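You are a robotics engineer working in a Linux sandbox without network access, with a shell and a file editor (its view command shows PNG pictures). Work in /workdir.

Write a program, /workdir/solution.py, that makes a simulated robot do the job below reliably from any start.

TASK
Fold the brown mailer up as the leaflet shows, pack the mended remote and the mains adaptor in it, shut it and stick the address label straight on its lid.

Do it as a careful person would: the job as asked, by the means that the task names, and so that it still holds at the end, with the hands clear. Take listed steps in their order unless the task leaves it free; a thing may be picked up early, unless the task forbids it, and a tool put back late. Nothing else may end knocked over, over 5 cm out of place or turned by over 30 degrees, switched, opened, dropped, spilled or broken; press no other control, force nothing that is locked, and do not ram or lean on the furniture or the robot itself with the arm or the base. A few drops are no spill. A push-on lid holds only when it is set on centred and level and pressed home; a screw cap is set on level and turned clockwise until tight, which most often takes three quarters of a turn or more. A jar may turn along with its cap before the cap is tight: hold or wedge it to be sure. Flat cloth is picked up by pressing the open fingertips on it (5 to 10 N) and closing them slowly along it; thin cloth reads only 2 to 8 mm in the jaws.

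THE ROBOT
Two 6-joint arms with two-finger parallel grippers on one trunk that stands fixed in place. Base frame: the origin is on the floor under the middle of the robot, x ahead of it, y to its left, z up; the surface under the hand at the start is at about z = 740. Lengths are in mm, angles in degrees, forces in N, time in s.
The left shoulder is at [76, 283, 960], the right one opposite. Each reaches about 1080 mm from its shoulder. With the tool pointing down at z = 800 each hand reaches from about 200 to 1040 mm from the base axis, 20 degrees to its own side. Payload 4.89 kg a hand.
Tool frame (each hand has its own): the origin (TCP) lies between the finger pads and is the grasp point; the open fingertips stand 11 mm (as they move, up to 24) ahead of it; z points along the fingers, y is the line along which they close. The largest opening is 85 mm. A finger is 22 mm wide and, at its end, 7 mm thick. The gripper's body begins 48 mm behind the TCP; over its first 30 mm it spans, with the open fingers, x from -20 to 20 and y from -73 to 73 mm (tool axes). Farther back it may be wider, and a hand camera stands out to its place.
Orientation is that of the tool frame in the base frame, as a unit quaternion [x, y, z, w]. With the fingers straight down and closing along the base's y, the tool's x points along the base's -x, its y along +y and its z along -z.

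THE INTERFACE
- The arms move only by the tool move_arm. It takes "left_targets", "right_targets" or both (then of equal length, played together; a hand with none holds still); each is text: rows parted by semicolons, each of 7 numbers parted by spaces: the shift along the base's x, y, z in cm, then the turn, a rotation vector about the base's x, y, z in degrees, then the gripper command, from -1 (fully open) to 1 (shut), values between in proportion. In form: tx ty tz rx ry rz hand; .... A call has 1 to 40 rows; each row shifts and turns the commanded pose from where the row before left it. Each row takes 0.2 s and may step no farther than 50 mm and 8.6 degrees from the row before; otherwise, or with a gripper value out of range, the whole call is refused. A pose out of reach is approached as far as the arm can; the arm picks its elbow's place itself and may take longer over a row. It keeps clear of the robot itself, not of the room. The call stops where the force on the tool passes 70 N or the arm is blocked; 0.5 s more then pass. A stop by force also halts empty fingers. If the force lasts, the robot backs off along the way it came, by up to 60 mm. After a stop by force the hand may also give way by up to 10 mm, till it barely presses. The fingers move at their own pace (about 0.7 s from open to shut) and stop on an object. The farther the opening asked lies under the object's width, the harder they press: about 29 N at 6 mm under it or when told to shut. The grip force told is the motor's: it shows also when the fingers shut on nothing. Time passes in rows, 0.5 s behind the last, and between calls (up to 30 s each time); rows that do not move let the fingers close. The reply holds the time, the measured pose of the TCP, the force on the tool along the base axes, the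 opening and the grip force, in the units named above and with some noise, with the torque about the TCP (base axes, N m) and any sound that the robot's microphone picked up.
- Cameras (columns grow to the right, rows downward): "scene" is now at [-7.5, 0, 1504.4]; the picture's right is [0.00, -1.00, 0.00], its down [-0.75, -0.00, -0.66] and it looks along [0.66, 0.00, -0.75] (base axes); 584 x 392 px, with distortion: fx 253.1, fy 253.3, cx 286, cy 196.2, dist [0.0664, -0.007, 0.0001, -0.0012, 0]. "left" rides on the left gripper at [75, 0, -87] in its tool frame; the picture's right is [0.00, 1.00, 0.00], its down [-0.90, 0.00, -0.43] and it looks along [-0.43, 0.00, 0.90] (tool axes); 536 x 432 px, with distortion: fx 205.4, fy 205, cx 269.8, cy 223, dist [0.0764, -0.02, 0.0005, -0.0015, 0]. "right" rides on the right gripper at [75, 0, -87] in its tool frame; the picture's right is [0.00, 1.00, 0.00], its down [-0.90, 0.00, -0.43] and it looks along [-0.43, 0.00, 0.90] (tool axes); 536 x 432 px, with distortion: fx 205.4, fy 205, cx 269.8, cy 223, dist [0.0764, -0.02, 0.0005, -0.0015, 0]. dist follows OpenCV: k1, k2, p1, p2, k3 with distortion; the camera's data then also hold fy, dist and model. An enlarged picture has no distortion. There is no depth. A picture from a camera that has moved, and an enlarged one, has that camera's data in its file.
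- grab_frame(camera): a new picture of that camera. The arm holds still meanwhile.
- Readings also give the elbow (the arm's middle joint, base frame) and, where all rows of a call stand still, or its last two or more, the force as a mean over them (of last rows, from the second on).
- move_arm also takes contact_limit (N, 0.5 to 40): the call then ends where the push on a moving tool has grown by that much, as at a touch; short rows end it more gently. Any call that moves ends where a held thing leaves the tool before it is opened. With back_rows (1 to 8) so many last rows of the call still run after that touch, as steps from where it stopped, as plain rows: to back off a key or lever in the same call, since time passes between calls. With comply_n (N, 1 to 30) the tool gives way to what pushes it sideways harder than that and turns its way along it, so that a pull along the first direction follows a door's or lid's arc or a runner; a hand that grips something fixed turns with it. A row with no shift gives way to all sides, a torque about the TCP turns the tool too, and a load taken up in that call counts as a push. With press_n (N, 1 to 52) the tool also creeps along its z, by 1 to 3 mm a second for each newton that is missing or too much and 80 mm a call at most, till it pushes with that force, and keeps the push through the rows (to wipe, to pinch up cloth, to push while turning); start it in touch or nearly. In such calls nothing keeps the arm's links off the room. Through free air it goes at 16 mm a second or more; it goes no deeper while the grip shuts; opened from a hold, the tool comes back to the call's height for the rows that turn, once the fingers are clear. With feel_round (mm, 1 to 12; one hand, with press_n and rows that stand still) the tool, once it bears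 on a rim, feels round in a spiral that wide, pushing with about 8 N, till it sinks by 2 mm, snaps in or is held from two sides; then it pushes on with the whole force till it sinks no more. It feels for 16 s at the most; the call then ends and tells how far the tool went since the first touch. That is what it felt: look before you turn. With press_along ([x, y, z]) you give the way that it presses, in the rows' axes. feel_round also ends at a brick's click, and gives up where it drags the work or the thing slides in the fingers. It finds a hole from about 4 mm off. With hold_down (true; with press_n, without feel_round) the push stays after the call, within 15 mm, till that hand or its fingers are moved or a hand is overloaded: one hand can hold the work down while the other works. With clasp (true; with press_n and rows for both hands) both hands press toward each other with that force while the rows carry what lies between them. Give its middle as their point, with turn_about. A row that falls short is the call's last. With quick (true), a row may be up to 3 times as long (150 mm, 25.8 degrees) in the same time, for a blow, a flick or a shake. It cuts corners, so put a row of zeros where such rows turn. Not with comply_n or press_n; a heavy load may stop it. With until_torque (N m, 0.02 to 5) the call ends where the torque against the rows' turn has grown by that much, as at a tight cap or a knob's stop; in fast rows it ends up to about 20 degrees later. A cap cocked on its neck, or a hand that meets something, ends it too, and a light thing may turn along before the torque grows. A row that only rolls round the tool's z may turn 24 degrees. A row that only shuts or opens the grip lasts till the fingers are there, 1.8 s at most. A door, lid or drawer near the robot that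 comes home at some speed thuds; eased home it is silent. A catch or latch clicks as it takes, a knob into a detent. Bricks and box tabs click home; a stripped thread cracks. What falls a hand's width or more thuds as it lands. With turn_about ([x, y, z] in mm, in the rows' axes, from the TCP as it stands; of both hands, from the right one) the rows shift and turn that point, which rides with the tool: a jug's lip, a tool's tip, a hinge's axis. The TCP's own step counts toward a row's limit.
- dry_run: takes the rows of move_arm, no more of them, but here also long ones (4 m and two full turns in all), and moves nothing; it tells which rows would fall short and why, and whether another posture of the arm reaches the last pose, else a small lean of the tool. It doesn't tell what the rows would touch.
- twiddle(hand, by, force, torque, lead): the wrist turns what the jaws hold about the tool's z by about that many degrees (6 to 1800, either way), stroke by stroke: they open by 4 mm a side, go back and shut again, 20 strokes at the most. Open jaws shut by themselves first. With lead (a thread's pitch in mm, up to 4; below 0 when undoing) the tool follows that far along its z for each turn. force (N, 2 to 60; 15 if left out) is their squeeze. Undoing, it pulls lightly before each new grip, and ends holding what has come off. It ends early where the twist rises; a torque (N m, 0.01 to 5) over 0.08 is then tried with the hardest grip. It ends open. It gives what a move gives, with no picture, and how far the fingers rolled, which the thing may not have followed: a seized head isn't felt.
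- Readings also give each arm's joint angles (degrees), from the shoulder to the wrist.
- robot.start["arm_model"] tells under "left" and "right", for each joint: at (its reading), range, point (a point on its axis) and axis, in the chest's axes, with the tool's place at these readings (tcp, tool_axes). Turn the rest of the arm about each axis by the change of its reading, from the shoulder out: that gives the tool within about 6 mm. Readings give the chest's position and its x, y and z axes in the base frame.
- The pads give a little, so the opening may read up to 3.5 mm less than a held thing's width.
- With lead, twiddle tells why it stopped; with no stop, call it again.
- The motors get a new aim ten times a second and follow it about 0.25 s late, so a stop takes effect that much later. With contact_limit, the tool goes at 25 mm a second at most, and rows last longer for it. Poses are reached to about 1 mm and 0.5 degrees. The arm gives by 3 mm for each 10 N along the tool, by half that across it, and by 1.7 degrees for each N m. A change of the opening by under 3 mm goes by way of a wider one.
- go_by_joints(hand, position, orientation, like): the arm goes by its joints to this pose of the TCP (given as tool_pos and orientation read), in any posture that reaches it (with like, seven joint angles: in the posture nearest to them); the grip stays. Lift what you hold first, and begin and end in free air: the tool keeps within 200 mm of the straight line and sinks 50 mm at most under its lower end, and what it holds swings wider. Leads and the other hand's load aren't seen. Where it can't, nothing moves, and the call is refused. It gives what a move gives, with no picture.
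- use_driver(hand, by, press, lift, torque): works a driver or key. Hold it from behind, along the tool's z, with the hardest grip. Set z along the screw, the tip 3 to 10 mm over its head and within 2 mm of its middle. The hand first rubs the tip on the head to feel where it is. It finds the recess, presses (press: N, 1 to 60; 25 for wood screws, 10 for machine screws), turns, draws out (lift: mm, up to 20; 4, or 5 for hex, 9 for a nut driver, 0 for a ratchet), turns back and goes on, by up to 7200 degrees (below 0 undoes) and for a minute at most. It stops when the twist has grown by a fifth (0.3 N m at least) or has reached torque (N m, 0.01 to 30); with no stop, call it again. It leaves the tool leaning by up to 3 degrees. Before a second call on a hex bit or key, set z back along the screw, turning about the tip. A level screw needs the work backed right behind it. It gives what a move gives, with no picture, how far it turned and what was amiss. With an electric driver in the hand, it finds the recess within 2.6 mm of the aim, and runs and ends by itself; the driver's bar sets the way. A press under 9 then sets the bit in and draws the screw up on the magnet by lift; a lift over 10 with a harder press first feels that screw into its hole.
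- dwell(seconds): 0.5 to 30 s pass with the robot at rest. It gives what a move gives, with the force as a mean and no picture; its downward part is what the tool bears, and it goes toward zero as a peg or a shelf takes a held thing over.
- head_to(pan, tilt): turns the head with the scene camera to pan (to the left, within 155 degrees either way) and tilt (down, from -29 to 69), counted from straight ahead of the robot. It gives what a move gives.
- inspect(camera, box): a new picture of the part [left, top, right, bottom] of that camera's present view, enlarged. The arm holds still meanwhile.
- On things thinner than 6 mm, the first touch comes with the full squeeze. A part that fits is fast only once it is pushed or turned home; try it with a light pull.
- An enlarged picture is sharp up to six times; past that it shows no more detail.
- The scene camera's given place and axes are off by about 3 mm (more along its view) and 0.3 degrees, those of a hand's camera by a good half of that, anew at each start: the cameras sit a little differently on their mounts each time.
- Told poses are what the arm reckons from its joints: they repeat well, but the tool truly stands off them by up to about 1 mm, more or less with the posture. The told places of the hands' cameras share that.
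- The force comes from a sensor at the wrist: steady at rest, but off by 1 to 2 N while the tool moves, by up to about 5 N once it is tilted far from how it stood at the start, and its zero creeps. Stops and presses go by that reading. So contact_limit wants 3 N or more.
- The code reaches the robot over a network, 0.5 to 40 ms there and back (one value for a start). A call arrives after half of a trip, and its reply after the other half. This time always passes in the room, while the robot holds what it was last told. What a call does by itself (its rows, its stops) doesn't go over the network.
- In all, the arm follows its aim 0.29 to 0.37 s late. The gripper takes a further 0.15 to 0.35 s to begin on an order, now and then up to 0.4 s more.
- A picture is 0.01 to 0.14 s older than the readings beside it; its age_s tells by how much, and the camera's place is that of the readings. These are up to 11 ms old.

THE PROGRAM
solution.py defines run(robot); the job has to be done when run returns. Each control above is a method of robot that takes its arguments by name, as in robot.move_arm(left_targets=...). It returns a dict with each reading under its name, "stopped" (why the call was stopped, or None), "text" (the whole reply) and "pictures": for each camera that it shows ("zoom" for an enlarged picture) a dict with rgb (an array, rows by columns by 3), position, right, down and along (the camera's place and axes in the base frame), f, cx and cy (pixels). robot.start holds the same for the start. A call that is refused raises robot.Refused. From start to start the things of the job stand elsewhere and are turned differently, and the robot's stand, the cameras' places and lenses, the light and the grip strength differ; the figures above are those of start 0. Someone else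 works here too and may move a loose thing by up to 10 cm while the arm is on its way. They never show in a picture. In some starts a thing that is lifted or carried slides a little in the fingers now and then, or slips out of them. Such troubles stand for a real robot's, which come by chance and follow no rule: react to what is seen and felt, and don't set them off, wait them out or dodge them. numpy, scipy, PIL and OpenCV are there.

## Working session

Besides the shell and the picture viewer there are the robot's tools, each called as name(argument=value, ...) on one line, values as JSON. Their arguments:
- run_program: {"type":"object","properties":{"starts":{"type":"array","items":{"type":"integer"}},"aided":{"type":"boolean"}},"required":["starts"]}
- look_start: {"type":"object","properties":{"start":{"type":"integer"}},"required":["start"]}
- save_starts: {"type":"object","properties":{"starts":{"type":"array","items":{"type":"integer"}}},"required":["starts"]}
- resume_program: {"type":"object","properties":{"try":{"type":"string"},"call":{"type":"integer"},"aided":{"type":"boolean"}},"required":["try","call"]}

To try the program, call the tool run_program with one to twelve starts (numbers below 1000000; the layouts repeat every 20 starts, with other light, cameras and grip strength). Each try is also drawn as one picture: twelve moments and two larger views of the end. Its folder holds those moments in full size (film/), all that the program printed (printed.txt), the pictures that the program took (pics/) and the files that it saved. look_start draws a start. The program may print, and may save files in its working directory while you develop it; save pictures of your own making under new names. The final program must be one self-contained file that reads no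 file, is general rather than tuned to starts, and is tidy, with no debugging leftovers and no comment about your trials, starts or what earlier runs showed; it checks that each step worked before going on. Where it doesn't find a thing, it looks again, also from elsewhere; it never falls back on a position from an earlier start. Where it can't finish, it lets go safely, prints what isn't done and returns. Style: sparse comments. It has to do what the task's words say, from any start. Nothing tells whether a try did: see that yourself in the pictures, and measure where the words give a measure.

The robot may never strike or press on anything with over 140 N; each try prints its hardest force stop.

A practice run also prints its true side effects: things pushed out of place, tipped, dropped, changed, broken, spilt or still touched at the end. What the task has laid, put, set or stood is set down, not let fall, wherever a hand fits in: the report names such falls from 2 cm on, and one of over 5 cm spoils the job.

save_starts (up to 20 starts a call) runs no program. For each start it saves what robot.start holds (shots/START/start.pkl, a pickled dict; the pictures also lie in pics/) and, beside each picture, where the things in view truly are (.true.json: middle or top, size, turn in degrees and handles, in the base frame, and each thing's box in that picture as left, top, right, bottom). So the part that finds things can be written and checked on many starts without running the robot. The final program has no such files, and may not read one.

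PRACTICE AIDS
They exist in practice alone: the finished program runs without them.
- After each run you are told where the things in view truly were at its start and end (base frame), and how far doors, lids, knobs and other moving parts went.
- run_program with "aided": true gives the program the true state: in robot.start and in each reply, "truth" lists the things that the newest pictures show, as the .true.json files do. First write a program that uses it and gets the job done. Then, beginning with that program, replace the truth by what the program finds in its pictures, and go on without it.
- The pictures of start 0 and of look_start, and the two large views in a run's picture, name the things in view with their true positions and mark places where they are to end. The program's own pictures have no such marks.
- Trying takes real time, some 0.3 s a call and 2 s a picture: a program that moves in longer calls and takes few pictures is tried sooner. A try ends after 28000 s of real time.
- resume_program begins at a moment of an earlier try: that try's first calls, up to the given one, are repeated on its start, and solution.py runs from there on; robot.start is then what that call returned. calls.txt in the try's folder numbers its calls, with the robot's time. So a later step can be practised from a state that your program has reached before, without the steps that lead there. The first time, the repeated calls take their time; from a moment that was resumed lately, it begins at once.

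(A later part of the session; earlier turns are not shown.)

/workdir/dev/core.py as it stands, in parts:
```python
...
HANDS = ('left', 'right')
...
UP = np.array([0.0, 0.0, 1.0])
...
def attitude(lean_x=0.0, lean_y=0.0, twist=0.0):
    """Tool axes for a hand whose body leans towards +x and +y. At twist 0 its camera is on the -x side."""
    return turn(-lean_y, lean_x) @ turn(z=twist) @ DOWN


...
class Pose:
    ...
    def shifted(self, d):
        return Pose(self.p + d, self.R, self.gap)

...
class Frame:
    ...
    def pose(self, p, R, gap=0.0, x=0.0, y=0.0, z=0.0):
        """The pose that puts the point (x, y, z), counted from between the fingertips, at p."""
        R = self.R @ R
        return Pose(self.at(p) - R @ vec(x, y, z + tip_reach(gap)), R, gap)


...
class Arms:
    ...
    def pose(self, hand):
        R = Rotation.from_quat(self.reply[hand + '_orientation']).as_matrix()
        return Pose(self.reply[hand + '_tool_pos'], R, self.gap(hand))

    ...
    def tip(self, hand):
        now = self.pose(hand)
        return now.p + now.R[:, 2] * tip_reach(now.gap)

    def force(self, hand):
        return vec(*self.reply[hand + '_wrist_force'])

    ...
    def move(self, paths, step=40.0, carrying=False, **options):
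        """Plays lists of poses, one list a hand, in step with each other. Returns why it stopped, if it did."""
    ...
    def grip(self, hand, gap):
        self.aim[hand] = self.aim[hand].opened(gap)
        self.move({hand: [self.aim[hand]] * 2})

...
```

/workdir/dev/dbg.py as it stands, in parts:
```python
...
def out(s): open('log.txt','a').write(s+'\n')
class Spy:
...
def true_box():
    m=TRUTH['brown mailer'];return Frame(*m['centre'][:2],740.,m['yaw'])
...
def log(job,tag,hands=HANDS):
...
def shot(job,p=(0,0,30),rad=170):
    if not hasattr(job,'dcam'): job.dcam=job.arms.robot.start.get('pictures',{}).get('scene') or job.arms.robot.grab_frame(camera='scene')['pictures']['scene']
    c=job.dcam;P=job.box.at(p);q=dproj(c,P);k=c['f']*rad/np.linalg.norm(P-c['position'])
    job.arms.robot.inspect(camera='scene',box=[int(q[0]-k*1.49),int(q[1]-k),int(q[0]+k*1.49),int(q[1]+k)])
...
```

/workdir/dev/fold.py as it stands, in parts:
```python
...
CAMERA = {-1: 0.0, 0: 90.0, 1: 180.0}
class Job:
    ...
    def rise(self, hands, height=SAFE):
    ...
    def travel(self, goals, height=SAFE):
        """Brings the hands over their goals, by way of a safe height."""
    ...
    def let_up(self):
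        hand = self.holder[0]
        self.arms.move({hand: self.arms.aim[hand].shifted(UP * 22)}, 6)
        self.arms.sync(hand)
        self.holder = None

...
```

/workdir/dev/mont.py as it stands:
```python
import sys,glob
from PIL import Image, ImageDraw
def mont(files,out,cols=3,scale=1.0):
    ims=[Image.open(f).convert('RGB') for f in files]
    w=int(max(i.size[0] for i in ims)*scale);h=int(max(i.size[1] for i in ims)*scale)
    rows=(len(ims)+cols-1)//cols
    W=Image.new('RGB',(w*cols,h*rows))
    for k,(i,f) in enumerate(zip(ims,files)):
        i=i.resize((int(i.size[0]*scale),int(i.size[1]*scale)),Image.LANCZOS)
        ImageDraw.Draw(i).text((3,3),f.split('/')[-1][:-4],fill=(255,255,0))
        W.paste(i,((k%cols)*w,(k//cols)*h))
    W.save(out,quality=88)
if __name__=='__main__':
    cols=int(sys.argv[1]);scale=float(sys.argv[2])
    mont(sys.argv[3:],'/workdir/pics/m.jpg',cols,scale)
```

```bash
cd /workdir; cat dev/fold.py; cat dev/dbg.py; cat dev/e7.py; cat dev/l.sh dev/mk.sh
```

```text
SAFE = 170.0
GIVE = 0.25
CAMERA = {-1: 0.0, 0: 90.0, 1: 180.0}


class Job:
    def __init__(self, robot):
        self.arms = Arms(robot)
        self.box = None
        self.holder = None

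    def rise(self, hands, height=SAFE):
        if self.holder and self.holder[0] in hands:
            self.let_up()
        paths = {h: self.over(self.arms.aim[h], height) for h in hands}
        paths = {h: p for h, p in paths.items() if p.p[2] > self.arms.aim[h].p[2] + 1}
        if paths:
            self.arms.move(paths)
        for h in paths:
            self.arms.sync(h)

    def over(self, pose, height=SAFE):
        tip = pose.p[2] + pose.R[2, 2] * tip_reach(pose.gap)
        return pose.shifted(UP * max(0.0, self.box.o[2] + height - tip))

    def travel(self, goals, height=SAFE):
        """Brings the hands over their goals, by way of a safe height."""
        self.rise(goals, height)
        arms = self.arms
        goals = {h: self.over(g, height) for h, g in goals.items()}
        routes = []
        for wide in (0, 70, 140, 210):
            aside = {h: vec(0, wide if h == 'left' else -wide, 0) for h in goals}
            routes.append({h: [arms.aim[h].shifted(aside[h]), g.shifted(aside[h]), g] if wide else [g] for h, g in goals.items()})
        enough = min(25.0, arms.clearance({h: [arms.aim[h]] for h in goals}) - 1, spacing(*(balls(h, goals.get(h, arms.aim[h])) for h in HANDS)) - 1)
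        route = next((r for r in routes if arms.clearance(r) >= enough), None)
        out('   travel %s enough %.0f' % (routes.index(route) if route else None, enough))
        if route is None:
            raise Trouble('no way for the hands past each other')
        arms.move(route)

    def hold(self, hand, pose, newtons=34.0, brace=(0, 0)):
        """Pins the card to the table with a fingertip, braced against the push to come."""
        arms = self.arms
        arms.settle(hand, pose.shifted(UP * 8))
        zero = arms.force(hand)
        want = UP * newtons - self.box.R @ vec(*brace, 0)
        arms.move({hand: pose.shifted(-UP * 1.5)}, 5)
        self.holder = hand, arms.tip(hand)
        for share in (0.7, 1):
            miss = want * share - (arms.force(hand) - zero)
            arms.move({hand: arms.aim[hand].shifted(-miss * GIVE * (1, 1, 1.3))}, 3)
        arms.push(hand, -UP, newtons, [arms.aim[hand]] * 3, hold_down=True)
        self.follow()
        log(self, 'hold', [hand])

    def let_up(self):
        hand = self.holder[0]
        self.arms.move({hand: self.arms.aim[hand].shifted(UP * 22)}, 6)
        self.arms.sync(hand)
        self.holder = None

    def follow(self):
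        """The card moves with the finger that holds it down."""
        hand, was = self.holder
        now = self.arms.tip(hand)
        self.box.o[:2] += (now - was)[:2]
        self.holder = hand, now

    def lift_edge(self, hand, R, hinge, outward, length, thrust):
        """Breaks a crease by pushing on the panel's edge and raising it by friction."""
        arms, box = self.arms, self.box
        hinge, outward = vec(*hinge, 1.5), vec(*outward, 0)
        inward = -box.R @ outward
        corner = dict(x=-11.0 * np.sign(R[:, 0] @ outward), y=-4.3 * np.sign(round(R[2, 1], 2)))

        def at(radius, angle, off=0.0):
            p = hinge + outward * (radius * cos(angle) + off * sin(angle)) + UP * (radius * sin(angle) - off * cos(angle))
            return box.pose(p, R, 0.0, **corner)

        arms.settle(hand, at(length + 8, 0, -6))
        if arms.touch(hand, at(length + 8, 0, 7)):
            hinge[2] += arms.pose(hand).p[2] - at(length, 0, 1.5).p[2]
        log(self, 'table', [hand])
        radius, sink = length - thrust * GIVE * 0.6, 2.5
        arms.move({hand: at(length + 7, 0, 0.5)})
        zero = arms.force(hand)
        for _ in range(6):
            arms.move({hand: at(radius, 0, sink)}, 3)
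            log(self, 'edge', [hand])
            force = (zero - arms.force(hand)) @ inward
            high = arms.pose(hand).p[2] - at(length, 0, 1.5).p[2]
            if high > 0.7:
                sink += high
                arms.move({hand: [at(radius + force / 3 + 1, 0, sink - high)] * 2})
            elif force > thrust - 2:
                break
            radius -= max(0.0, thrust - force) * GIVE * 1.1
        self.follow()
        shift = (arms.pose(hand).p - at(length, 0).p) @ box.R @ outward
        radius = length + (arms.aim[hand].p - arms.pose(hand).p) @ box.R @ outward
        box.o -= inward * shift
        arms.move({hand: [at(radius, a, sink) for a in range(3, 43, 3)]})
        log(self, 'up')
        if (zero - arms.force(hand)) @ inward < thrust / 4:
            raise Trouble('lost the edge')
        arms.move({hand: [at(length + 2, 42), at(length + 6, 20, 3), at(length + 6, 0, -3)]}, 10)
        self.follow()

    def fold_over(self, hand, R, hinge, outward, length, to, seconds=6.0, thick=0.0):
        """Pushes a raised panel over and keeps it there till the crease has set."""
        arms, box = self.arms, self.box
        hinge, outward = vec(*hinge, 1.5), vec(*outward, 0)
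        lead = -11.0 * np.sign(R[:, 0] @ outward)
        slope = R[:, 2] @ outward / R[2, 2]

        def under(angle):
            edge = hinge + (outward * cos(angle) + UP * sin(angle)) * length + outward * 1.5 * sin(angle)
            depth = min(edge[2] - 5 - 22 * abs(slope), np.interp(angle, (20, 70), (20, 12)))
            return box.pose(edge - (UP + outward * slope) * depth, R, 0.0, x=lead)

        def upon(angle):
            normal = outward * sin(angle) - UP * cos(angle)
            stand = 1.5 + thick * sin(angle / 2) ** 2 + 11 * abs(normal @ R[:, 0]) + 4.3 * abs(normal @ R[:, 1])
            return box.pose(hinge + (outward * cos(angle) + UP * sin(angle)) * (length - 19) + normal * stand, R)

        arms.settle(hand, under(15).shifted(box.R @ outward * 8), 15)
        sweep = [under(a) for a in range(15, 76, 6)] + [upon(a) for a in np.linspace(90, to, 8)]
        arms.move({hand: sweep}, 10)
        log(self, 'over', [hand])
        arms.wait(seconds)
        arms.move({hand: sweep[:9:-1] + [under(0.6 * to - 15)]}, 15)
        self.follow()
        log(self, 'free', [hand])

    def crease_wing(self, side):
        box, work, keep = self.box, HAND[side], HAND[-side]
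        R = attitude(-2 * side, 0, CAMERA[side])
        pin = box.pose((-25 * side, 192, 3), attitude(-20 * side, 0, CAMERA[-side]), x=11)
        self.travel({work: box.pose((164 * side, 192, 0), R), keep: pin}, 90)
        self.hold(keep, pin, 26, (4 * side, 0))
        self.lift_edge(work, R, (89.3 * side, 192), (side, 0), 55.7, 11)
        self.fold_over(work, attitude(8 * side, 0, CAMERA[side]), (89.3 * side, 192), (side, 0), 55.7, 160)

    def crease_flap(self):
        box = self.box
        R = attitude(-22, -2, CAMERA[0])
        pin = box.pose((0, 145, 3), attitude(22, 0, CAMERA[0]))
        self.travel({'left': box.pose((0, 315, 0), R), 'right': pin}, 90)
        self.hold('right', pin, 34, (0, 8))
        self.lift_edge('left', R, (0, 238.5), (0, 1), 58, 16)
        self.fold_over('left', R, (0, 238.5), (0, 1), 58, 170)

    def raise_back(self):
        arms, box = self.arms, self.box

        def on_wing(wall, lid, gap=0.0):
            joint = vec(89.3, 59 + 65 * cos(wall), 1.5 + 65 * sin(wall))
            return box.pose(joint + turn(x=lid) @ vec(0, 62, 4 + tip_reach(0) - tip_reach(gap)), attitude(0, -lid, CAMERA[0]), gap)

        pin = box.pose((-25, -25, 3), attitude(-15, -25, CAMERA[0]), x=11)
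        self.travel({'left': pin, 'right': on_wing(0, 0, 40)}, 90)
        self.hold('left', pin)
        arms.settle('right', on_wing(0, 0, 40), 20)
        arms.grip('right', 0)
        log(self, 'pinch')
        path = lambda a, b, n: [on_wing(*x) for x in np.linspace(a, b, n + 1)[1:]]
        last = 0, 0
        for goal in ((0, 50), (0, 2), (55, 55), (40, 20), (45, 0), (60, 0), (90, 15), (120, 30), (140, 40), (155, 47)):
            arms.move({'right': path(last, goal, 6)}, 10)
            log(self, 'back%s' % (goal,), ['right']); out('   M %s' % (vec(*arms.reply['right_ft_torque']) @ box.R * 10))
            last = goal
        arms.wait(7)
        arms.move({'right': path(last, (90, 25), 10)}, 10)
        log(self, 'rest')
        arms.grip('right', 40)
        arms.move({'right': arms.aim['right'].shifted(-arms.aim['right'].R[:, 2] * 60)})
        self.follow()
        log(self, 'free')

    def raise_front(self):
        box = self.box
        R = attitude(-15, 2, CAMERA[0])
        pin = box.pose((48, 20, 3), attitude(22, 0, CAMERA[1]), x=11)
        self.travel({'left': box.pose((22, -143, 0), R), 'right': pin})
        self.hold('right', pin, 38, (0, -9))
        self.lift_edge('left', R, (22, -59), (0, -1), 65, 15)
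        self.fold_over('left', attitude(-20, -12, CAMERA[0]), (-35, -59), (0, -1), 65, 149)

    def pin_base(self, side):
        return self.box.pose((-40 * side, 0, 3), attitude(-22 * side, 0, CAMERA[-side]), x=11)

    def fold_ear(self, side, end):
        arms, box, hand = self.arms, self.box, HAND[side]
        up, inner = vec(0, end * cos(85), sin(85)), vec(0, -end * sin(85), cos(85))

        def on_ear(angle, gap=0.0, height=34.0):
            along = vec(side * cos(angle), 0, 0) + inner * sin(angle)
            twist = 90 + side * end * (90 - angle)
            p = vec(97.4 * side, 59 * end, 1.5) + along * 45 + up * (height + tip_reach(0) - tip_reach(gap))
            return box.pose(p, attitude(0, 5 * end, twist), gap)

        self.travel({hand: on_ear(-8, 55)}, 85 if end < 0 else 110)
        arms.settle(hand, on_ear(-8, 55), 20)
        arms.grip(hand, 0)
        log(self, 'ear', [hand])
        for a, b in ((-8, 50), (50, 100), (100, 130), (130, 150)):
            arms.move({hand: [on_ear(x) for x in np.linspace(a, b, 8)]}, 12)
            log(self, 'ear%d' % b, [hand])
        arms.wait(6)
        arms.move({hand: [on_ear(a) for a in np.linspace(150, 88, 9)]})
        arms.grip(hand, 24)
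        arms.move({hand: on_ear(88, 24, 85)})
        self.follow()
        log(self, 'free', [hand])

    def curl_side(self, side):
        box, hand = self.box, HAND[side]
        R = attitude(-2 * side, 0, CAMERA[side])
        self.travel({hand: box.pose((254 * side, 0, 0), R)}, 85)
        self.lift_edge(hand, R, (169 * side, 0), (side, 0), 66, 9)
        self.fold_over(hand, attitude(8 * side, 0, CAMERA[side]), (169 * side, 0), (side, 0), 66, 172, thick=6.5)

    def raise_side(self, side):
        box, hand = self.box, HAND[side]
        R = attitude(-2 * side, 0, CAMERA[side])
        self.travel({hand: box.pose((193 * side, 0, 0), R)}, 40)
        self.lift_edge(hand, R, (100.9 * side, 0), (side, 0), 73, 9)
        self.fold_over(hand, attitude(8 * side, 0, CAMERA[side]), (100.9 * side, 0), (side, 0), 73, 91, 5)

    def lock_side(self, side):
        arms, box, hand = self.arms, self.box, HAND[side]

        def astride(angle, height, gap, clear=0.0):
            up, out = vec(side * cos(angle), 0, sin(angle)), vec(side * sin(angle), 0, -cos(angle))
            p = vec(100.9 * side, 0, 1.5) + up * height + out * (1.5 + clear - gap / 2)
            return box.pose(p, attitude(side * (90 - angle), 0, CAMERA[0]), gap)

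        self.travel({hand: astride(55, 105, 66, 14)}, 110)
        arms.settle(hand, astride(55, 105, 66, 14))
        for path in ([astride(55, 64, 66, 14)], [astride(70, 62, 54, 2), astride(90, 60, 52)],
                     [astride(90, 48, 46), astride(90, 36, 36)], [astride(90, 27, 24)], [astride(90, 20, 14)], [astride(90, 20, 0, -5)] * 4):
            arms.move({hand: path}, 5)
            log(self, 'lock', [hand])
        shot(self, (90 * side, 0, 30), 70)

np.set_printoptions(precision=1,suppress=True,linewidth=200)
SHORT={'right':'R','left':'L','front':'f','back':'b','ear':'E','wall':'W','inner':'i','outer':'o','top':'t','lid':'Lid','wing':'w','tuck':'T','flap':''}
TRUTH={};ANG={}
def out(s): open('log.txt','a').write(s+'\n')
class Spy:
    def __init__(s,r):
        s.r=r;s.start=r.start;s.Refused=r.Refused;s.n=0;s.see(r.start)
    def see(s,r):
        for t in r.get('truth') or []:
            TRUTH[t['name']]=t
            if 'now' in t and t['name'].startswith('brown'): ANG[''.join(SHORT[w] for w in t['name'].split()[2:])]=(t['now'],s.n)
    def __getattr__(s,k):
        f=getattr(s.r,k)
        def g(**kw):
            r=f(**kw);s.n+=1;s.see(r)
            if r.get('stopped') and 'contact_limit' not in kw: out('  !STOP #%d '%s.n+r['stopped'][:150])
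            for q in r:
                if q not in s.start and q not in('taken','truth') and 'joints allow' not in q and 'tool_pos' not in q and 'time_s' in r and not q.startswith('stop') and not q.startswith(('left_','right_','chest','head','time')): out('  !#%d %s: %s'%(s.n,q[:60],str(r[q])[:150]))
            return r
        return g
def true_box():
    m=TRUTH['brown mailer'];return Frame(*m['centre'][:2],740.,m['yaw'])
SEEN={}
def log(job,tag,hands=HANDS):
    a=job.arms;b=job.box;m=TRUTH.get('brown mailer')
    o='%s #%d t%.0f'%(tag,a.robot.n,a.reply['time_s'])
    for h in hands: o+=' %s%s F%s'%(h[0],b.local(a.tip(h)),np.round(a.force(h)@b.R).astype(int))+(' g%.1f'%a.gap(h) if a.gap(h)>.5 else '')
    bl=[balls(h,a.pose(h)) for h in HANDS]
    if bl[0] is None or bl[1] is None: o+=' REACH?'
    elif spacing(*bl)<20: o+=' near%.0f'%spacing(*bl)
    if m:
        o+=' box%s%+.0f/%d '%(b.local(m['centre'])[:2],wrap(m['yaw']-b.yaw),m['tilt'])
        for k,(v,n) in sorted(ANG.items()):
            if abs(v-SEEN.get(k,0))>1.4: o+=' %s=%.0f'%(k,v);SEEN[k]=v
    out(o)
def dproj(c,P):
    d=np.asarray(P,float)-np.array(c['position']); z=d@np.array(c['along']); x=d@np.array(c['right'])/z; y=d@np.array(c['down'])/z
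    return np.stack([c['f']*x+c['cx'], c.get('fy',c['f'])*y+c['cy']],-1)
def shot(job,p=(0,0,30),rad=170):
    if not hasattr(job,'dcam'): job.dcam=job.arms.robot.start.get('pictures',{}).get('scene') or job.arms.robot.grab_frame(camera='scene')['pictures']['scene']
    c=job.dcam;P=job.box.at(p);q=dproj(c,P);k=c['f']*rad/np.linalg.norm(P-c['position'])
    job.arms.robot.inspect(camera='scene',box=[int(q[0]-k*1.49),int(q[1]-k),int(q[0]+k*1.49),int(q[1]+k)])
def cam(job,h): job.arms.robot.grab_frame(camera=h)
def run(robot):
    job=Job(Spy(robot));a=job.arms;job.box=b=true_box()
    for h in HANDS: a.aim[h].gap=0
    job.holder='left',a.tip('left')
    try:
        job.raise_side(1);job.lock_side(1)
        a.grip('right',30);log(job,'open')
    except Trouble as e: out(str(e))
    job.rise(['right'],150);shot(job,(90,0,30),70)
#!/bin/bash
# usage: l.sh [cols scale]
cd /workdir; d=$(ls -d runs/* | tail -1); echo $d; cat $d/log.txt 2>/dev/null | sed 's/  */ /g; s/\[ /[/g; s/ \]/]/g'; 
if [ -n "$1" ]; then python3 dev/mont.py $1 $2 $(ls $d/pics/*.png | grep -v /000_); fi; date
#!/bin/bash
cd /workdir; cat dev/core.py dev/dbg.py dev/fold.py dev/$1.py > solution.py; python3 -c "import ast;ast.parse(open('solution.py').read())"
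```

```bash
cd /workdir; dev/mk.sh e7; ls runs | tail -3
```

```text
022_start0
023_start0
024_start0
```

resume_program(try="024_start0", call=159, aided=true)

```text
start 0: the program ran to its end; ended at 378 s after 27 calls; force stops 0; side effects: px mailer is still touched; picture: runs/025_start0/film.png
truly, at the start (base frame, mm): brown mailer middle [606.0, 53.0, 741.0], turned -104.0 degrees; mended remote middle [622.0, 327.0, 748.0], turned -84.0 degrees; brown mailer inside top [610.0, 52.0, 743.0], turned -104.0 degrees; mains adaptor middle [760.0, 282.0, 751.0], turned -24.0 degrees; address label middle [665.0, -315.0, 815.0], turned -101.0 degrees; brown mailer right inner wall middle [556.0, -146.0, 741.0], turned to 0.0 degrees (shut 90.0, open 0.0); brown mailer right wall top middle [565.0, -111.0, 741.0], turned to 0.0 degrees (shut 90.0, open 0.0); brown mailer right outer wall middle [573.0, -77.0, 741.0], turned to -0.0 degrees (shut 90.0, open 0.0); brown mailer right back ear middle [663.0, -89.0, 741.0], turned to 0.0 degrees (shut 90.0, open 0.0); label feeder middle [701.0, -322.0, 777.0], turned -101.0 degrees; brown mailer right front ear middle [488.0, -45.0, 741.0], turned to -0.0 degrees (shut 90.0, open 0.0); brown mailer right lid wing middle [755.0, -101.0, 741.0], turned to 0.0 degrees (shut 90.0, open 0.0); brown mailer left front ear middle [548.0, 195.0, 741.0], turned to -0.0 degrees (shut 90.0, open 0.0); brown mailer left inner wall middle [655.0, 252.0, 741.0], turned to 0.0 degrees (shut 90.0, open 0.0); brown mailer back wall middle [695.0, 31.0, 741.0], turned to -0.0 degrees (shut 90.0, open 0.0); brown mailer left wall top middle [647.0, 217.0, 741.0], turned to 0.0 degrees (shut 90.0, open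 0.0)
truly, at the end (base frame, mm): brown mailer middle [586.0, 43.0, 741.0], turned -101.0 degrees; mended remote middle [622.0, 327.0, 748.0], turned -84.0 degrees; brown mailer inside top [590.0, 42.0, 743.0], turned -101.0 degrees; mains adaptor middle [760.0, 282.0, 751.0], turned -24.0 degrees; address label middle [665.0, -315.0, 815.0], turned -101.0 degrees; brown mailer front wall middle [526.0, 55.0, 774.0], turned to 84.5 degrees (shut 90.0, open 0.0); brown mailer back wall middle [650.0, 31.0, 774.0], turned to 80.6 degrees (shut 90.0, open 0.0); brown mailer left outer wall middle [612.0, 174.0, 742.0], turned to 0.0 degrees (shut 90.0, open 0.0); brown mailer right inner wall middle [565.0, -67.0, 807.0], turned to 89.7 degrees (shut 90.0, open 0.0); brown mailer left front ear middle [545.0, 177.0, 772.0], turned to -9.9 degrees (shut 90.0, open 0.0); brown mailer left back ear middle [681.0, 149.0, 771.0], turned to -18.0 degrees (shut 90.0, open 0.0); brown mailer right wall top middle [559.0, -97.0, 796.0], turned to 23.8 degrees (shut 90.0, open 0.0); brown mailer left wall top middle [619.0, 209.0, 742.0], turned to -0.0 degrees (shut 90.0, open 0.0); brown mailer right lid wing middle [683.0, -67.0, 848.0], turned to 90.2 degrees (shut 90.0, open 0.0); brown mailer lid middle [708.0, 19.0, 825.0], turned to -60.6 degrees (shut 90.0, open 0.0); brown mailer right front ear middle [533.0, -46.0, 775.0], turned to 88.4 degrees (shut 90.0, open 0.0)
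truly, parts that move: brown mailer right inner wall turns from 90 (shut) to 0 (open) degrees: 0 at the start, 0 to 154.5 on the way, 89.7 at the end; brown mailer right wall top turns from 90 (shut) to 0 (open) degrees: 0 at the start, 0 to 56.3 on the way, 23.8 at the end; brown mailer right outer wall turns from 90 (shut) to 0 (open) degrees: -0 at the start, -0 to 90.5 on the way, 90.1 at the end; brown mailer right back ear turns from 90 (shut) to 0 (open) degrees: 0 at the start, -18.2 to 150.5 on the way, 89.7 at the end; brown mailer right front ear turns from 90 (shut) to 0 (open) degrees: -0 at the start, -23.7 to 150.1 on the way, 88.4 at the end; brown mailer right lid wing turns from 90 (shut) to 0 (open) degrees: 0 at the start, 0 to 90.3 on the way, 90.2 at the end; brown mailer left front ear turns from 90 (shut) to 0 (open) degrees: -0 at the start, -23.7 to -0 on the way, -9.9 at the end; brown mailer left inner wall turns from 90 (shut) to 0 (open) degrees: 0 at the start, 0 to 0 on the way, -0 at the end
```

```bash
cd /workdir; dev/l.sh 2 1
```

```text
runs/025_start0
 travel 0 enough 25
table #3 t331 r[192.9 -0.7 0.6] F[0 0 0] box[0. 0.]+0/0 LbE=-18 LfE=-10 RWt=5 RbE=88 RfE=88 RiW=92 bW=80 fW=85
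edge #5 t333 r[185. 0.8 0.4] F[3 0 2] box[0. 0.]+0/0 RiW=93
edge #6 t334 r[184.9 0.8 0.4] F[9 1 5] box[0. 0.]+0/0 
up #7 t337 l[-28.8 1.2 6.1] F[-7 -1 26] r[167.3 0.8 47.5] F[4 0 1] box[0.2 -0.2]+0/0 RoW=40
over #10 t345 r[113.5 0.4 55.5] F[2 -1 0] box[0.2 -0.1]+0/0 RLidw=90 RbE=90 RoW=90
free #12 t354 r[166.7 0.6 29.6] F[1 -1 0] box[1. 0.]+0/0 RoW=51
 travel 0 enough 25
lock #16 t362 r[123.5 -0.5 64.3] F[2 -2 1] g66.5 box[1. 0.]+0/0 RiW=98
lock #17 t366 r[76.5 -1.3 61.7] F[3 -1 1] g51.3 box[1. 0.]+0/0 RbE=91 RfE=92 RoW=90
 !STOP #18 stopped in row 6 (right hand): the held thing left the tool; the commanded pose is now the measured one
lock #19 t369 r[83.7 -0.5 37.9] F[1 -2 0] g37.3 box[1. 0.]+0/0 RWt=7 RfE=90 RiW=129
lock #20 t371 r[89.3 -0.2 30.9] F[1 0 5] g26.0 box[1. 0.]+0/0 RWt=26 RiW=127
lock #21 t372 r[94.5 -0.2 27.5] F[2 -3 14] g16.1 box[1. 0.]+0/0 RWt=45 RiW=124
lock #22 t374 r[97.7 0.2 25.2] F[4 0 9] g9.7 box[1. 0.]+0/0 RWt=56
open #25 t376 l[-28.7 1.2 6.] F[-5 -1 25] r[97.5 0.4 26.] F[-1 1 1] g30.4 box[1. 0.]+0/0 RWt=43 RiW=121 bW=81
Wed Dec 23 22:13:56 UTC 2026
```

View /workdir/pics/m.jpg

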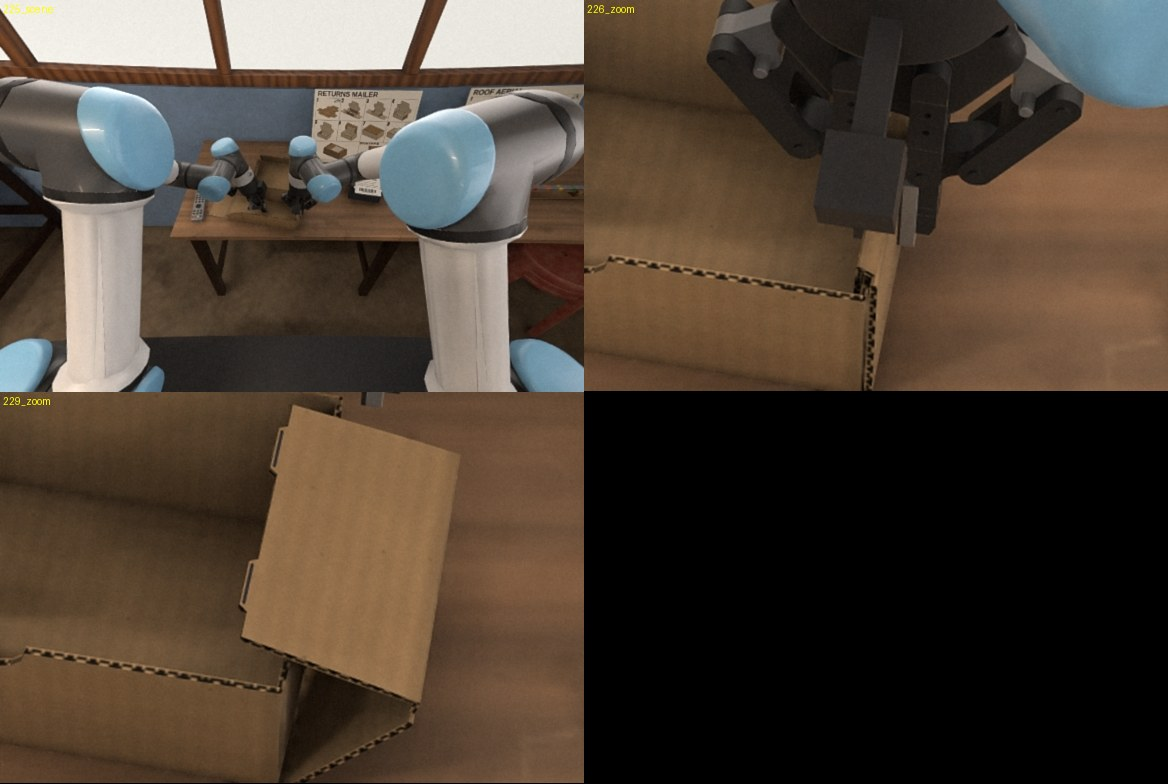

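```bash
cd /workdir; tail -32 runs/025_start0/calls.txt | cut -c1-110
cat > dev/e9.py <<'E'
def run(robot):
    job=Job(Spy(robot));a=job.arms;job.box=b=true_box()
    for h in HANDS: a.aim[h].gap=0
    job.holder='left',a.tip('left')
    try:
        for i in range(6):
            a.move({'right':a.aim['right'].shifted(-UP*3)},2);log(job,'down',['right']);out(a.reply['text'][-200:] if 'click' in a.reply['text'] else '')
        a.grip('right',30);log(job,'open')
    except Trouble as e: out(str(e))
    job.rise(['right'],150);log(job,'up');shot(job,(90,0,30),70)
E
dev/mk.sh e9
```

```text
155 310.1 s move_arm
156 311.2 s move_arm
157 317.9 s move_arm
158 324.4 s dwell
159 327.2 s move_arm
160 328.2 s move_arm
161 328.9 s move_arm
162 330.8 s move_arm
163 331.6 s move_arm
164 332.8 s move_arm
165 333.5 s move_arm
166 336.9 s move_arm
167 339.1 s move_arm
168 340.2 s move_arm
169 344.8 s move_arm
170 350.3 s dwell
171 353.7 s move_arm
172 354.9 s move_arm
173 358.7 s move_arm
174 359.4 s move_arm
175 361.8 s move_arm
176 365.8 s move_arm
177 367.6 s move_arm
178 369.1 s move_arm
179 370.7 s move_arm
180 372.5 s move_arm
181 374.4 s move_arm
182 374.4 s grab_frame
183 374.5 s inspect
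184 376.5 s move_arm
185 377.9 s move_arm
186 377.9 s inspect
```

resume_program(try="025_start0", call=181, aided=true)

```text
start 0: the program ran to its end; ended at 383 s after 10 calls; force stops 0; side effects: px mailer is still touched; picture: runs/026_start0/film.png
truly, at the start (base frame, mm): brown mailer middle [606.0, 53.0, 741.0], turned -104.0 degrees; mended remote middle [622.0, 327.0, 748.0], turned -84.0 degrees; brown mailer inside top [610.0, 52.0, 743.0], turned -104.0 degrees; mains adaptor middle [760.0, 282.0, 751.0], turned -24.0 degrees; address label middle [665.0, -315.0, 815.0], turned -101.0 degrees; brown mailer right inner wall middle [556.0, -146.0, 741.0], turned to 0.0 degrees (shut 90.0, open 0.0); brown mailer right wall top middle [565.0, -111.0, 741.0], turned to 0.0 degrees (shut 90.0, open 0.0); brown mailer right outer wall middle [573.0, -77.0, 741.0], turned to -0.0 degrees (shut 90.0, open 0.0); brown mailer right back ear middle [663.0, -89.0, 741.0], turned to 0.0 degrees (shut 90.0, open 0.0); label feeder middle [701.0, -322.0, 777.0], turned -101.0 degrees; brown mailer right front ear middle [488.0, -45.0, 741.0], turned to -0.0 degrees (shut 90.0, open 0.0); brown mailer right lid wing middle [755.0, -101.0, 741.0], turned to 0.0 degrees (shut 90.0, open 0.0); brown mailer left front ear middle [548.0, 195.0, 741.0], turned to -0.0 degrees (shut 90.0, open 0.0); brown mailer left inner wall middle [655.0, 252.0, 741.0], turned to 0.0 degrees (shut 90.0, open 0.0); brown mailer back wall middle [695.0, 31.0, 741.0], turned to -0.0 degrees (shut 90.0, open 0.0); brown mailer left wall top middle [647.0, 217.0, 741.0], turned to 0.0 degrees (shut 90.0, open 0.0)
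truly, at the end (base frame, mm): brown mailer middle [586.0, 43.0, 741.0], turned -101.0 degrees; mended remote middle [622.0, 327.0, 748.0], turned -84.0 degrees; brown mailer inside top [590.0, 42.0, 743.0], turned -101.0 degrees; address label middle [665.0, -315.0, 815.0], turned -101.0 degrees; brown mailer front wall middle [525.0, 55.0, 774.0], turned to 84.5 degrees (shut 90.0, open 0.0); brown mailer back wall middle [649.0, 30.0, 774.0], turned to 80.6 degrees (shut 90.0, open 0.0); brown mailer left outer wall middle [612.0, 174.0, 742.0], turned to 0.3 degrees (shut 90.0, open 0.0); brown mailer right inner wall middle [565.0, -67.0, 807.0], turned to 85.5 degrees (shut 90.0, open 0.0); brown mailer left front ear middle [545.0, 177.0, 772.0], turned to -9.8 degrees (shut 90.0, open 0.0); brown mailer left back ear middle [681.0, 149.0, 771.0], turned to -18.0 degrees (shut 90.0, open 0.0); brown mailer right wall top middle [559.0, -96.0, 796.0], turned to 28.6 degrees (shut 90.0, open 0.0); brown mailer right lid wing middle [683.0, -67.0, 848.0], turned to 90.2 degrees (shut 90.0, open 0.0); brown mailer left wall top middle [619.0, 209.0, 742.0], turned to -0.0 degrees (shut 90.0, open 0.0); brown mailer right back ear middle [605.0, -62.0, 777.0], turned to 85.5 degrees (shut 90.0, open 0.0); brown mailer right front ear middle [532.0, -47.0, 775.0], turned to 88.4 degrees (shut 90.0, open 0.0); brown mailer lid middle [708.0, 19.0, 825.0], turned to -60.5 degrees (shut 90.0, open 0.0)
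truly, parts that move: brown mailer right inner wall turns from 90 (shut) to 0 (open) degrees: 0 at the start, 0 to 129 on the way, 85.5 at the end; brown mailer right wall top turns from 90 (shut) to 0 (open) degrees: 0 at the start, 0 to 60.4 on the way, 28.6 at the end; brown mailer right outer wall turns from 90 (shut) to 0 (open) degrees: -0 at the start, -0 to 90.5 on the way, 51.5 at the end; brown mailer right back ear turns from 90 (shut) to 0 (open) degrees: 0 at the start, 0 to 91.1 on the way, 85.5 at the end; brown mailer right front ear turns from 90 (shut) to 0 (open) degrees: -0 at the start, -0 to 92.4 on the way, 88.4 at the end; brown mailer right lid wing turns from 90 (shut) to 0 (open) degrees: 0 at the start, 0 to 90.2 on the way, 90.2 at the end; brown mailer left front ear turns from 90 (shut) to 0 (open) degrees: -0 at the start, -9.9 to -0 on the way, -9.8 at the end; brown mailer left inner wall turns from 90 (shut) to 0 (open) degrees: 0 at the start, 0 to 0 on the way, 0 at the end
```

```bash
cd /workdir; dev/l.sh 2 1
```

```text
runs/026_start0
down #1 t375 r[96.8 0.1 25.] F[5 -2 17] g9.2 box[-0.2 1.]+0/0 LbE=-18 LfE=-10 Lid=-61 RLidw=90 RWt=58 RbE=90 RfE=90 RiW=122 RoW=90 bW=81 fW=84

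down #2 t376 r[96.7 0. 24.9] F[6 -3 21] g9.2 box[-0.2 1.]+0/0 

down #3 t377 r[96.7 0.1 24.8] F[8 -5 29] g9.2 box[-0.2 1.]+0/0 RWt=59 RiW=120

down #4 t378 r[96.7 0.4 22.1] F[8 -3 29] g9.2 box[-0.2 1.]+0/0 

down #5 t379 r[97. 1. 19.3] F[8 -4 30] g9.2 box[-0.2 1.]+0/0 

down #6 t380 r[96.6 1.3 16.8] F[8 -2 30] g9.2 box[-0.2 1.]+0/0 

open #7 t382 l[-29.4 1.4 6.1] F[-6 -1 25] r[96.1 -0.4 4.3] F[-1 -1 0] g30.4 box[-0.2 1.]+0/0 RWt=48
up #8 t383 l[-29. 1.1 6.1] F[-6 -1 25] r[95.7 -0.5 146.6] F[-1 0 0] g30.4 box[0. 0.]+0/0 RWt=29 RbE=86 RfE=88 RiW=86 RoW=52
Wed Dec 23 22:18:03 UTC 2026
```

```bash
cd /workdir; cat > dev/e9.py <<'E'
def run(robot):
    job=Job(Spy(robot));a=job.arms;job.box=b=true_box()
    a.aim['left'].gap=0;a.aim['right'].gap=16
    job.holder='left',a.tip('left')
    def P(lean,v,w,gap): return b.pose((96.5,v,w),attitude(0,lean,CAMERA[0]),gap)
    try:
        a.move({'right':P(-20,10,42,18)},5);log(job,'lean',['right'])
        a.move({'right':P(-42,25,50,18)},5);log(job,'lean',['right'])
        for w in (42,35,28,22,16,12):
            a.move({'right':P(-42,25,w,16)},3);log(job,'down',['right']);out(a.reply['text'][-200:] if 'click' in a.reply['text'] else '')
            if a.force('right')[2]>18: break
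        shot(job,(90,0,60),110)
        for g in (12,8,0):
            a.grip('right',g);log(job,'shut',['right']);out(a.reply['text'][-200:] if 'click' in a.reply['text'] else '')
        a.grip('right',30);log(job,'open')
    except Trouble as e: out(str(e))
    job.rise(['right'],150);log(job,'up');shot(job,(90,0,30),70)
E
dev/mk.sh e9
```

```text
(no output)
```

resume_program(try="025_start0", call=181, aided=true)

```text
start 0: the program ran to its end; ended at 399 s after 16 calls; force stops 0; side effects: px mailer is still touched; picture: runs/027_start0/film.png
truly, at the start (base frame, mm): brown mailer middle [606.0, 53.0, 741.0], turned -104.0 degrees; mended remote middle [622.0, 327.0, 748.0], turned -84.0 degrees; brown mailer inside top [610.0, 52.0, 743.0], turned -104.0 degrees; mains adaptor middle [760.0, 282.0, 751.0], turned -24.0 degrees; address label middle [665.0, -315.0, 815.0], turned -101.0 degrees; brown mailer right inner wall middle [556.0, -146.0, 741.0], turned to 0.0 degrees (shut 90.0, open 0.0); brown mailer right wall top middle [565.0, -111.0, 741.0], turned to 0.0 degrees (shut 90.0, open 0.0); brown mailer right outer wall middle [573.0, -77.0, 741.0], turned to -0.0 degrees (shut 90.0, open 0.0); brown mailer right back ear middle [663.0, -89.0, 741.0], turned to 0.0 degrees (shut 90.0, open 0.0); label feeder middle [701.0, -322.0, 777.0], turned -101.0 degrees; brown mailer right front ear middle [488.0, -45.0, 741.0], turned to -0.0 degrees (shut 90.0, open 0.0); brown mailer right lid wing middle [755.0, -101.0, 741.0], turned to 0.0 degrees (shut 90.0, open 0.0); brown mailer left front ear middle [548.0, 195.0, 741.0], turned to -0.0 degrees (shut 90.0, open 0.0); brown mailer left inner wall middle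 [655.0, 252.0, 741.0], turned to 0.0 degrees (shut 90.0, open 0.0); brown mailer back wall middle [695.0, 31.0, 741.0], turned to -0.0 degrees (shut 90.0, open 0.0); brown mailer left wall top middle [647.0, 217.0, 741.0], turned to 0.0 degrees (shut 90.0, open 0.0)
truly, at the end (base frame, mm): brown mailer middle [587.0, 42.0, 741.0], turned -101.0 degrees; mended remote middle [622.0, 327.0, 748.0], turned -84.0 degrees; brown mailer inside top [591.0, 42.0, 743.0], turned -101.0 degrees; address label middle [665.0, -315.0, 815.0], turned -101.0 degrees; brown mailer front wall middle [526.0, 54.0, 774.0], turned to 84.5 degrees (shut 90.0, open 0.0); brown mailer back wall middle [650.0, 30.0, 774.0], turned to 80.6 degrees (shut 90.0, open 0.0); brown mailer left outer wall middle [612.0, 173.0, 742.0], turned to 0.4 degrees (shut 90.0, open 0.0); brown mailer right inner wall middle [566.0, -67.0, 807.0], turned to 82.0 degrees (shut 90.0, open 0.0); brown mailer left front ear middle [544.0, 176.0, 772.0], turned to -9.8 degrees (shut 90.0, open 0.0); brown mailer left back ear middle [680.0, 149.0, 771.0], turned to -17.9 degrees (shut 90.0, open 0.0); brown mailer right wall top middle [560.0, -97.0, 796.0], turned to 32.6 degrees (shut 90.0, open 0.0); brown mailer right lid wing middle [684.0, -67.0, 848.0], turned to 90.2 degrees (shut 90.0, open 0.0); brown mailer right back ear middle [606.0, -63.0, 777.0], turned to 85.4 degrees (shut 90.0, open 0.0); brown mailer left wall top middle [618.0, 209.0, 742.0], turned to -0.1 degrees (shut 90.0, open 0.0); brown mailer right front ear middle [533.0, -47.0, 775.0], turned to 88.4 degrees (shut 90.0, open 0.0); brown mailer lid middle [708.0, 19.0, 825.0], turned to -60.6 degrees (shut 90.0, open 0.0)
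truly, parts that move: brown mailer right inner wall turns from 90 (shut) to 0 (open) degrees: 0 at the start, 0 to 123.8 on the way, 82 at the end; brown mailer right wall top turns from 90 (shut) to 0 (open) degrees: 0 at the start, 0 to 66.5 on the way, 32.6 at the end; brown mailer right outer wall turns from 90 (shut) to 0 (open) degrees: -0 at the start, -0 to 90.4 on the way, 51.6 at the end; brown mailer right back ear turns from 90 (shut) to 0 (open) degrees: 0 at the start, 0 to 90 on the way, 85.4 at the end; brown mailer right front ear turns from 90 (shut) to 0 (open) degrees: -0 at the start, -0 to 90.1 on the way, 88.4 at the end; brown mailer right lid wing turns from 90 (shut) to 0 (open) degrees: 0 at the start, 0 to 90.2 on the way, 90.2 at the end; brown mailer left front ear turns from 90 (shut) to 0 (open) degrees: -0 at the start, -9.9 to -0 on the way, -9.8 at the end; brown mailer left inner wall turns from 90 (shut) to 0 (open) degrees: 0 at the start, 0 to 0 on the way, 0 at the end
```

```bash
cd /workdir; dev/l.sh 2 1
```

```text
runs/027_start0
lean #1 t376 r[95.5 9.6 38.8] F[-1 1 0] g17.7 box[-0.2 1.]+0/0 LbE=-18 LfE=-10 RLidw=90 RWt=45 RbE=90 RfE=90 RiW=122 RoW=90 bW=81 fW=84
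lean #2 t378 r[95.1 24.1 46.6] F[-1 -2 1] g17.9 box[-0.2 1.]+0/0 RWt=42
down #3 t380 r[95.3 24.8 38.3] F[1 0 0] g17.9 box[-0.2 1.]+0/0 RWt=46

down #4 t381 r[95.3 25.1 32.4] F[-1 1 2] g16.3 box[-0.2 1.]+0/0 RWt=47

down #5 t382 r[95.6 25.1 25.6] F[1 2 3] g16.3 box[0.8 1.2]+0/0 RWt=50

down #6 t383 r[95.2 24.3 24.4] F[3 1 15] g16.3 box[0.8 1.2]+0/0 RWt=52 RiW=121

down #7 t384 r[94.6 23.9 23.] F[2 -1 25] g16.1 box[0.8 1.2]+0/0 RWt=60 RiW=113

 !STOP #10 stopped in row 2 (right hand): the held thing left the tool; the commanded pose is now the measured one
shut #11 t388 r[96.5 25.2 23.2] F[-2 2 24] g11.3 box[0.8 1.2]+0/0 Lid=-61 RWt=66

shut #12 t389 r[97.5 25.2 23.2] F[0 4 21] g9.7 box[0.8 1.2]+0/0 bW=82

shut #13 t395 r[97.6 25.1 23.2] F[3 2 23] g9.7 box[0.8 1.2]+0/0 

open #14 t398 l[-28.8 1.6 6.2] F[-4 -1 27] r[98.1 23.9 24.8] F[3 2 1] g29.7 box[0.8 1.2]+0/0 RWt=55
up #15 t399 l[-28.8 1.6 6.2] F[-4 0 27] r[97.1 24.3 148.9] F[2 0 -1] g29.7 box[0.8 1.2]+0/0 RWt=33 RbE=85 RfE=88 RiW=82 RoW=52 bW=81
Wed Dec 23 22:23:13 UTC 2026
```

View /workdir/pics/m.jpg

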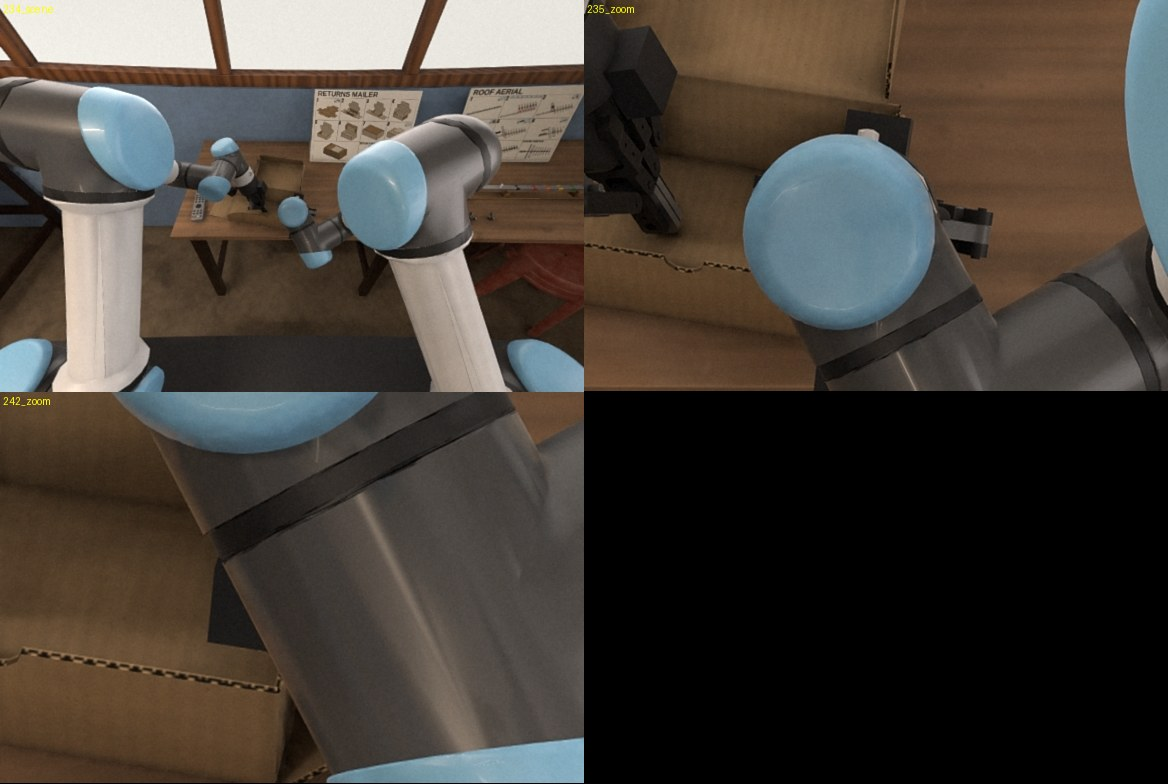

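```bash
cd /workdir; tail -18 runs/027_start0/calls.txt | tr '\n' ';'; cat > dev/e9.py <<'E'
def snd(a):
    t=a.reply['text']
    for l in t.split('\n'):
        if 'click' in l or 'sound' in l or 'heard' in l: out('   SOUND '+l[:200])
def run(robot):
    job=Job(Spy(robot));a=job.arms;job.box=b=true_box()
    a.aim['left'].gap=0;a.aim['right'].gap=14
    job.holder='left',a.tip('left')
    try:
        a.aim['right']=a.aim['right'].shifted(-UP*6)
        a.move({'right':[a.aim['right']]*3});log(job,'re',['right'])
        job.let_up()
        R=attitude(-30,0,CAMERA[0])
        job.travel({'left':b.pose((-114,98,45),R)},110)
        a.move({'left':b.pose((-114,98,45),R)},20);log(job,'behind')
        for v in (88,82,77,72,68):
            a.move({'left':b.pose((-112,v,45),R)},3);log(job,'fwd');snd(a)
        for g in (11,0):
            a.grip('right',g);log(job,'shut',['right']);snd(a)
        a.grip('right',14)
        for i in range(4):
            a.move({'right':a.aim['right'].shifted(-UP*2.5)},3);log(job,'down',['right']);snd(a)
        for g in (11,0):
            a.grip('right',g);log(job,'shut',['right']);snd(a)
        a.grip('right',30);log(job,'open')
    except Trouble as e: out(str(e))
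    job.rise(['right'],150);log(job,'up')
E
dev/mk.sh e9
```

```text
180 372.5 s move_arm;181 374.4 s move_arm;182 376.4 s move_arm;183 378.0 s move_arm;184 380.0 s move_arm;185 381.2 s move_arm;186 382.4 s move_arm;187 383.3 s move_arm;188 384.3 s move_arm;189 384.3 s grab_frame;190 384.4 s inspect;191 386.4 s move_arm;192 387.8 s move_arm;193 389.4 s move_arm;194 395.1 s move_arm;195 398.0 s move_arm;196 399.4 s move_arm;197 399.4 s inspect;
```

resume_program(try="027_start0", call=188, aided=true)

```text
start 0: the program ran to its end; ended at 415 s after 21 calls; force stops 0; side effects: none; picture: runs/028_start0/film.png
truly, at the start (base frame, mm): brown mailer middle [606.0, 53.0, 741.0], turned -104.0 degrees; mended remote middle [622.0, 327.0, 748.0], turned -84.0 degrees; brown mailer inside top [610.0, 52.0, 743.0], turned -104.0 degrees; mains adaptor middle [760.0, 282.0, 751.0], turned -24.0 degrees; address label middle [665.0, -315.0, 815.0], turned -101.0 degrees; brown mailer right inner wall middle [556.0, -146.0, 741.0], turned to 0.0 degrees (shut 90.0, open 0.0); brown mailer right wall top middle [565.0, -111.0, 741.0], turned to 0.0 degrees (shut 90.0, open 0.0); brown mailer right outer wall middle [573.0, -77.0, 741.0], turned to -0.0 degrees (shut 90.0, open 0.0); brown mailer right back ear middle [663.0, -89.0, 741.0], turned to 0.0 degrees (shut 90.0, open 0.0); label feeder middle [701.0, -322.0, 777.0], turned -101.0 degrees; brown mailer right front ear middle [488.0, -45.0, 741.0], turned to -0.0 degrees (shut 90.0, open 0.0); brown mailer right lid wing middle [755.0, -101.0, 741.0], turned to 0.0 degrees (shut 90.0, open 0.0); brown mailer left front ear middle [548.0, 195.0, 741.0], turned to -0.0 degrees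 (shut 90.0, open 0.0); brown mailer left inner wall middle [655.0, 252.0, 741.0], turned to 0.0 degrees (shut 90.0, open 0.0); brown mailer back wall middle [695.0, 31.0, 741.0], turned to -0.0 degrees (shut 90.0, open 0.0); brown mailer left wall top middle [647.0, 217.0, 741.0], turned to 0.0 degrees (shut 90.0, open 0.0)
truly, at the end (base frame, mm): brown mailer middle [570.0, 31.0, 742.0], turned -100.0 degrees; mended remote middle [622.0, 327.0, 748.0], turned -84.0 degrees; brown mailer inside top [574.0, 31.0, 744.0], turned -100.0 degrees; mains adaptor middle [760.0, 282.0, 751.0], turned -24.0 degrees; address label middle [665.0, -315.0, 815.0], turned -101.0 degrees; brown mailer left back ear middle [658.0, 141.0, 773.0], turned to -4.5 degrees (shut 90.0, open 0.0); brown mailer left lid wing middle [715.0, 119.0, 821.0], turned to -17.7 degrees (shut 90.0, open 0.0); brown mailer right inner wall middle [551.0, -73.0, 808.0], turned to 79.8 degrees (shut 90.0, open 0.0); brown mailer left outer wall middle [595.0, 163.0, 743.0], turned to 0.2 degrees (shut 90.0, open 0.0); brown mailer right lid wing middle [667.0, -78.0, 850.0], turned to 90.2 degrees (shut 90.0, open 0.0); brown mailer left wall top middle [601.0, 198.0, 743.0], turned to 0.9 degrees (shut 90.0, open 0.0); brown mailer right wall top middle [545.0, -104.0, 799.0], turned to 34.8 degrees (shut 90.0, open 0.0); brown mailer left inner wall middle [607.0, 233.0, 744.0], turned to 1.0 degrees (shut 90.0, open 0.0); brown mailer right back ear middle [590.0, -73.0, 777.0], turned to 87.4 degrees (shut 90.0, open 0.0); brown mailer right front ear middle [517.0, -60.0, 776.0], turned to 85.6 degrees (shut 90.0, open 0.0); brown mailer right outer wall middle [549.0, -86.0, 769.0], turned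 to 55.7 degrees (shut 90.0, open 0.0)
truly, parts that move: brown mailer right inner wall turns from 90 (shut) to 0 (open) degrees: 0 at the start, 0 to 123.8 on the way, 79.8 at the end; brown mailer right wall top turns from 90 (shut) to 0 (open) degrees: 0 at the start, 0 to 71 on the way, 34.8 at the end; brown mailer right outer wall turns from 90 (shut) to 0 (open) degrees: -0 at the start, -0 to 90.4 on the way, 55.7 at the end; brown mailer right back ear turns from 90 (shut) to 0 (open) degrees: 0 at the start, 0 to 90.1 on the way, 87.4 at the end; brown mailer right front ear turns from 90 (shut) to 0 (open) degrees: -0 at the start, -0 to 90.6 on the way, 85.6 at the end; brown mailer right lid wing turns from 90 (shut) to 0 (open) degrees: 0 at the start, 0 to 90.2 on the way, 90.2 at the end; brown mailer left front ear turns from 90 (shut) to 0 (open) degrees: -0 at the start, -9.9 to -0 on the way, -9.8 at the end; brown mailer left inner wall turns from 90 (shut) to 0 (open) degrees: 0 at the start, 0 to 1 on the way, 1 at the end
```

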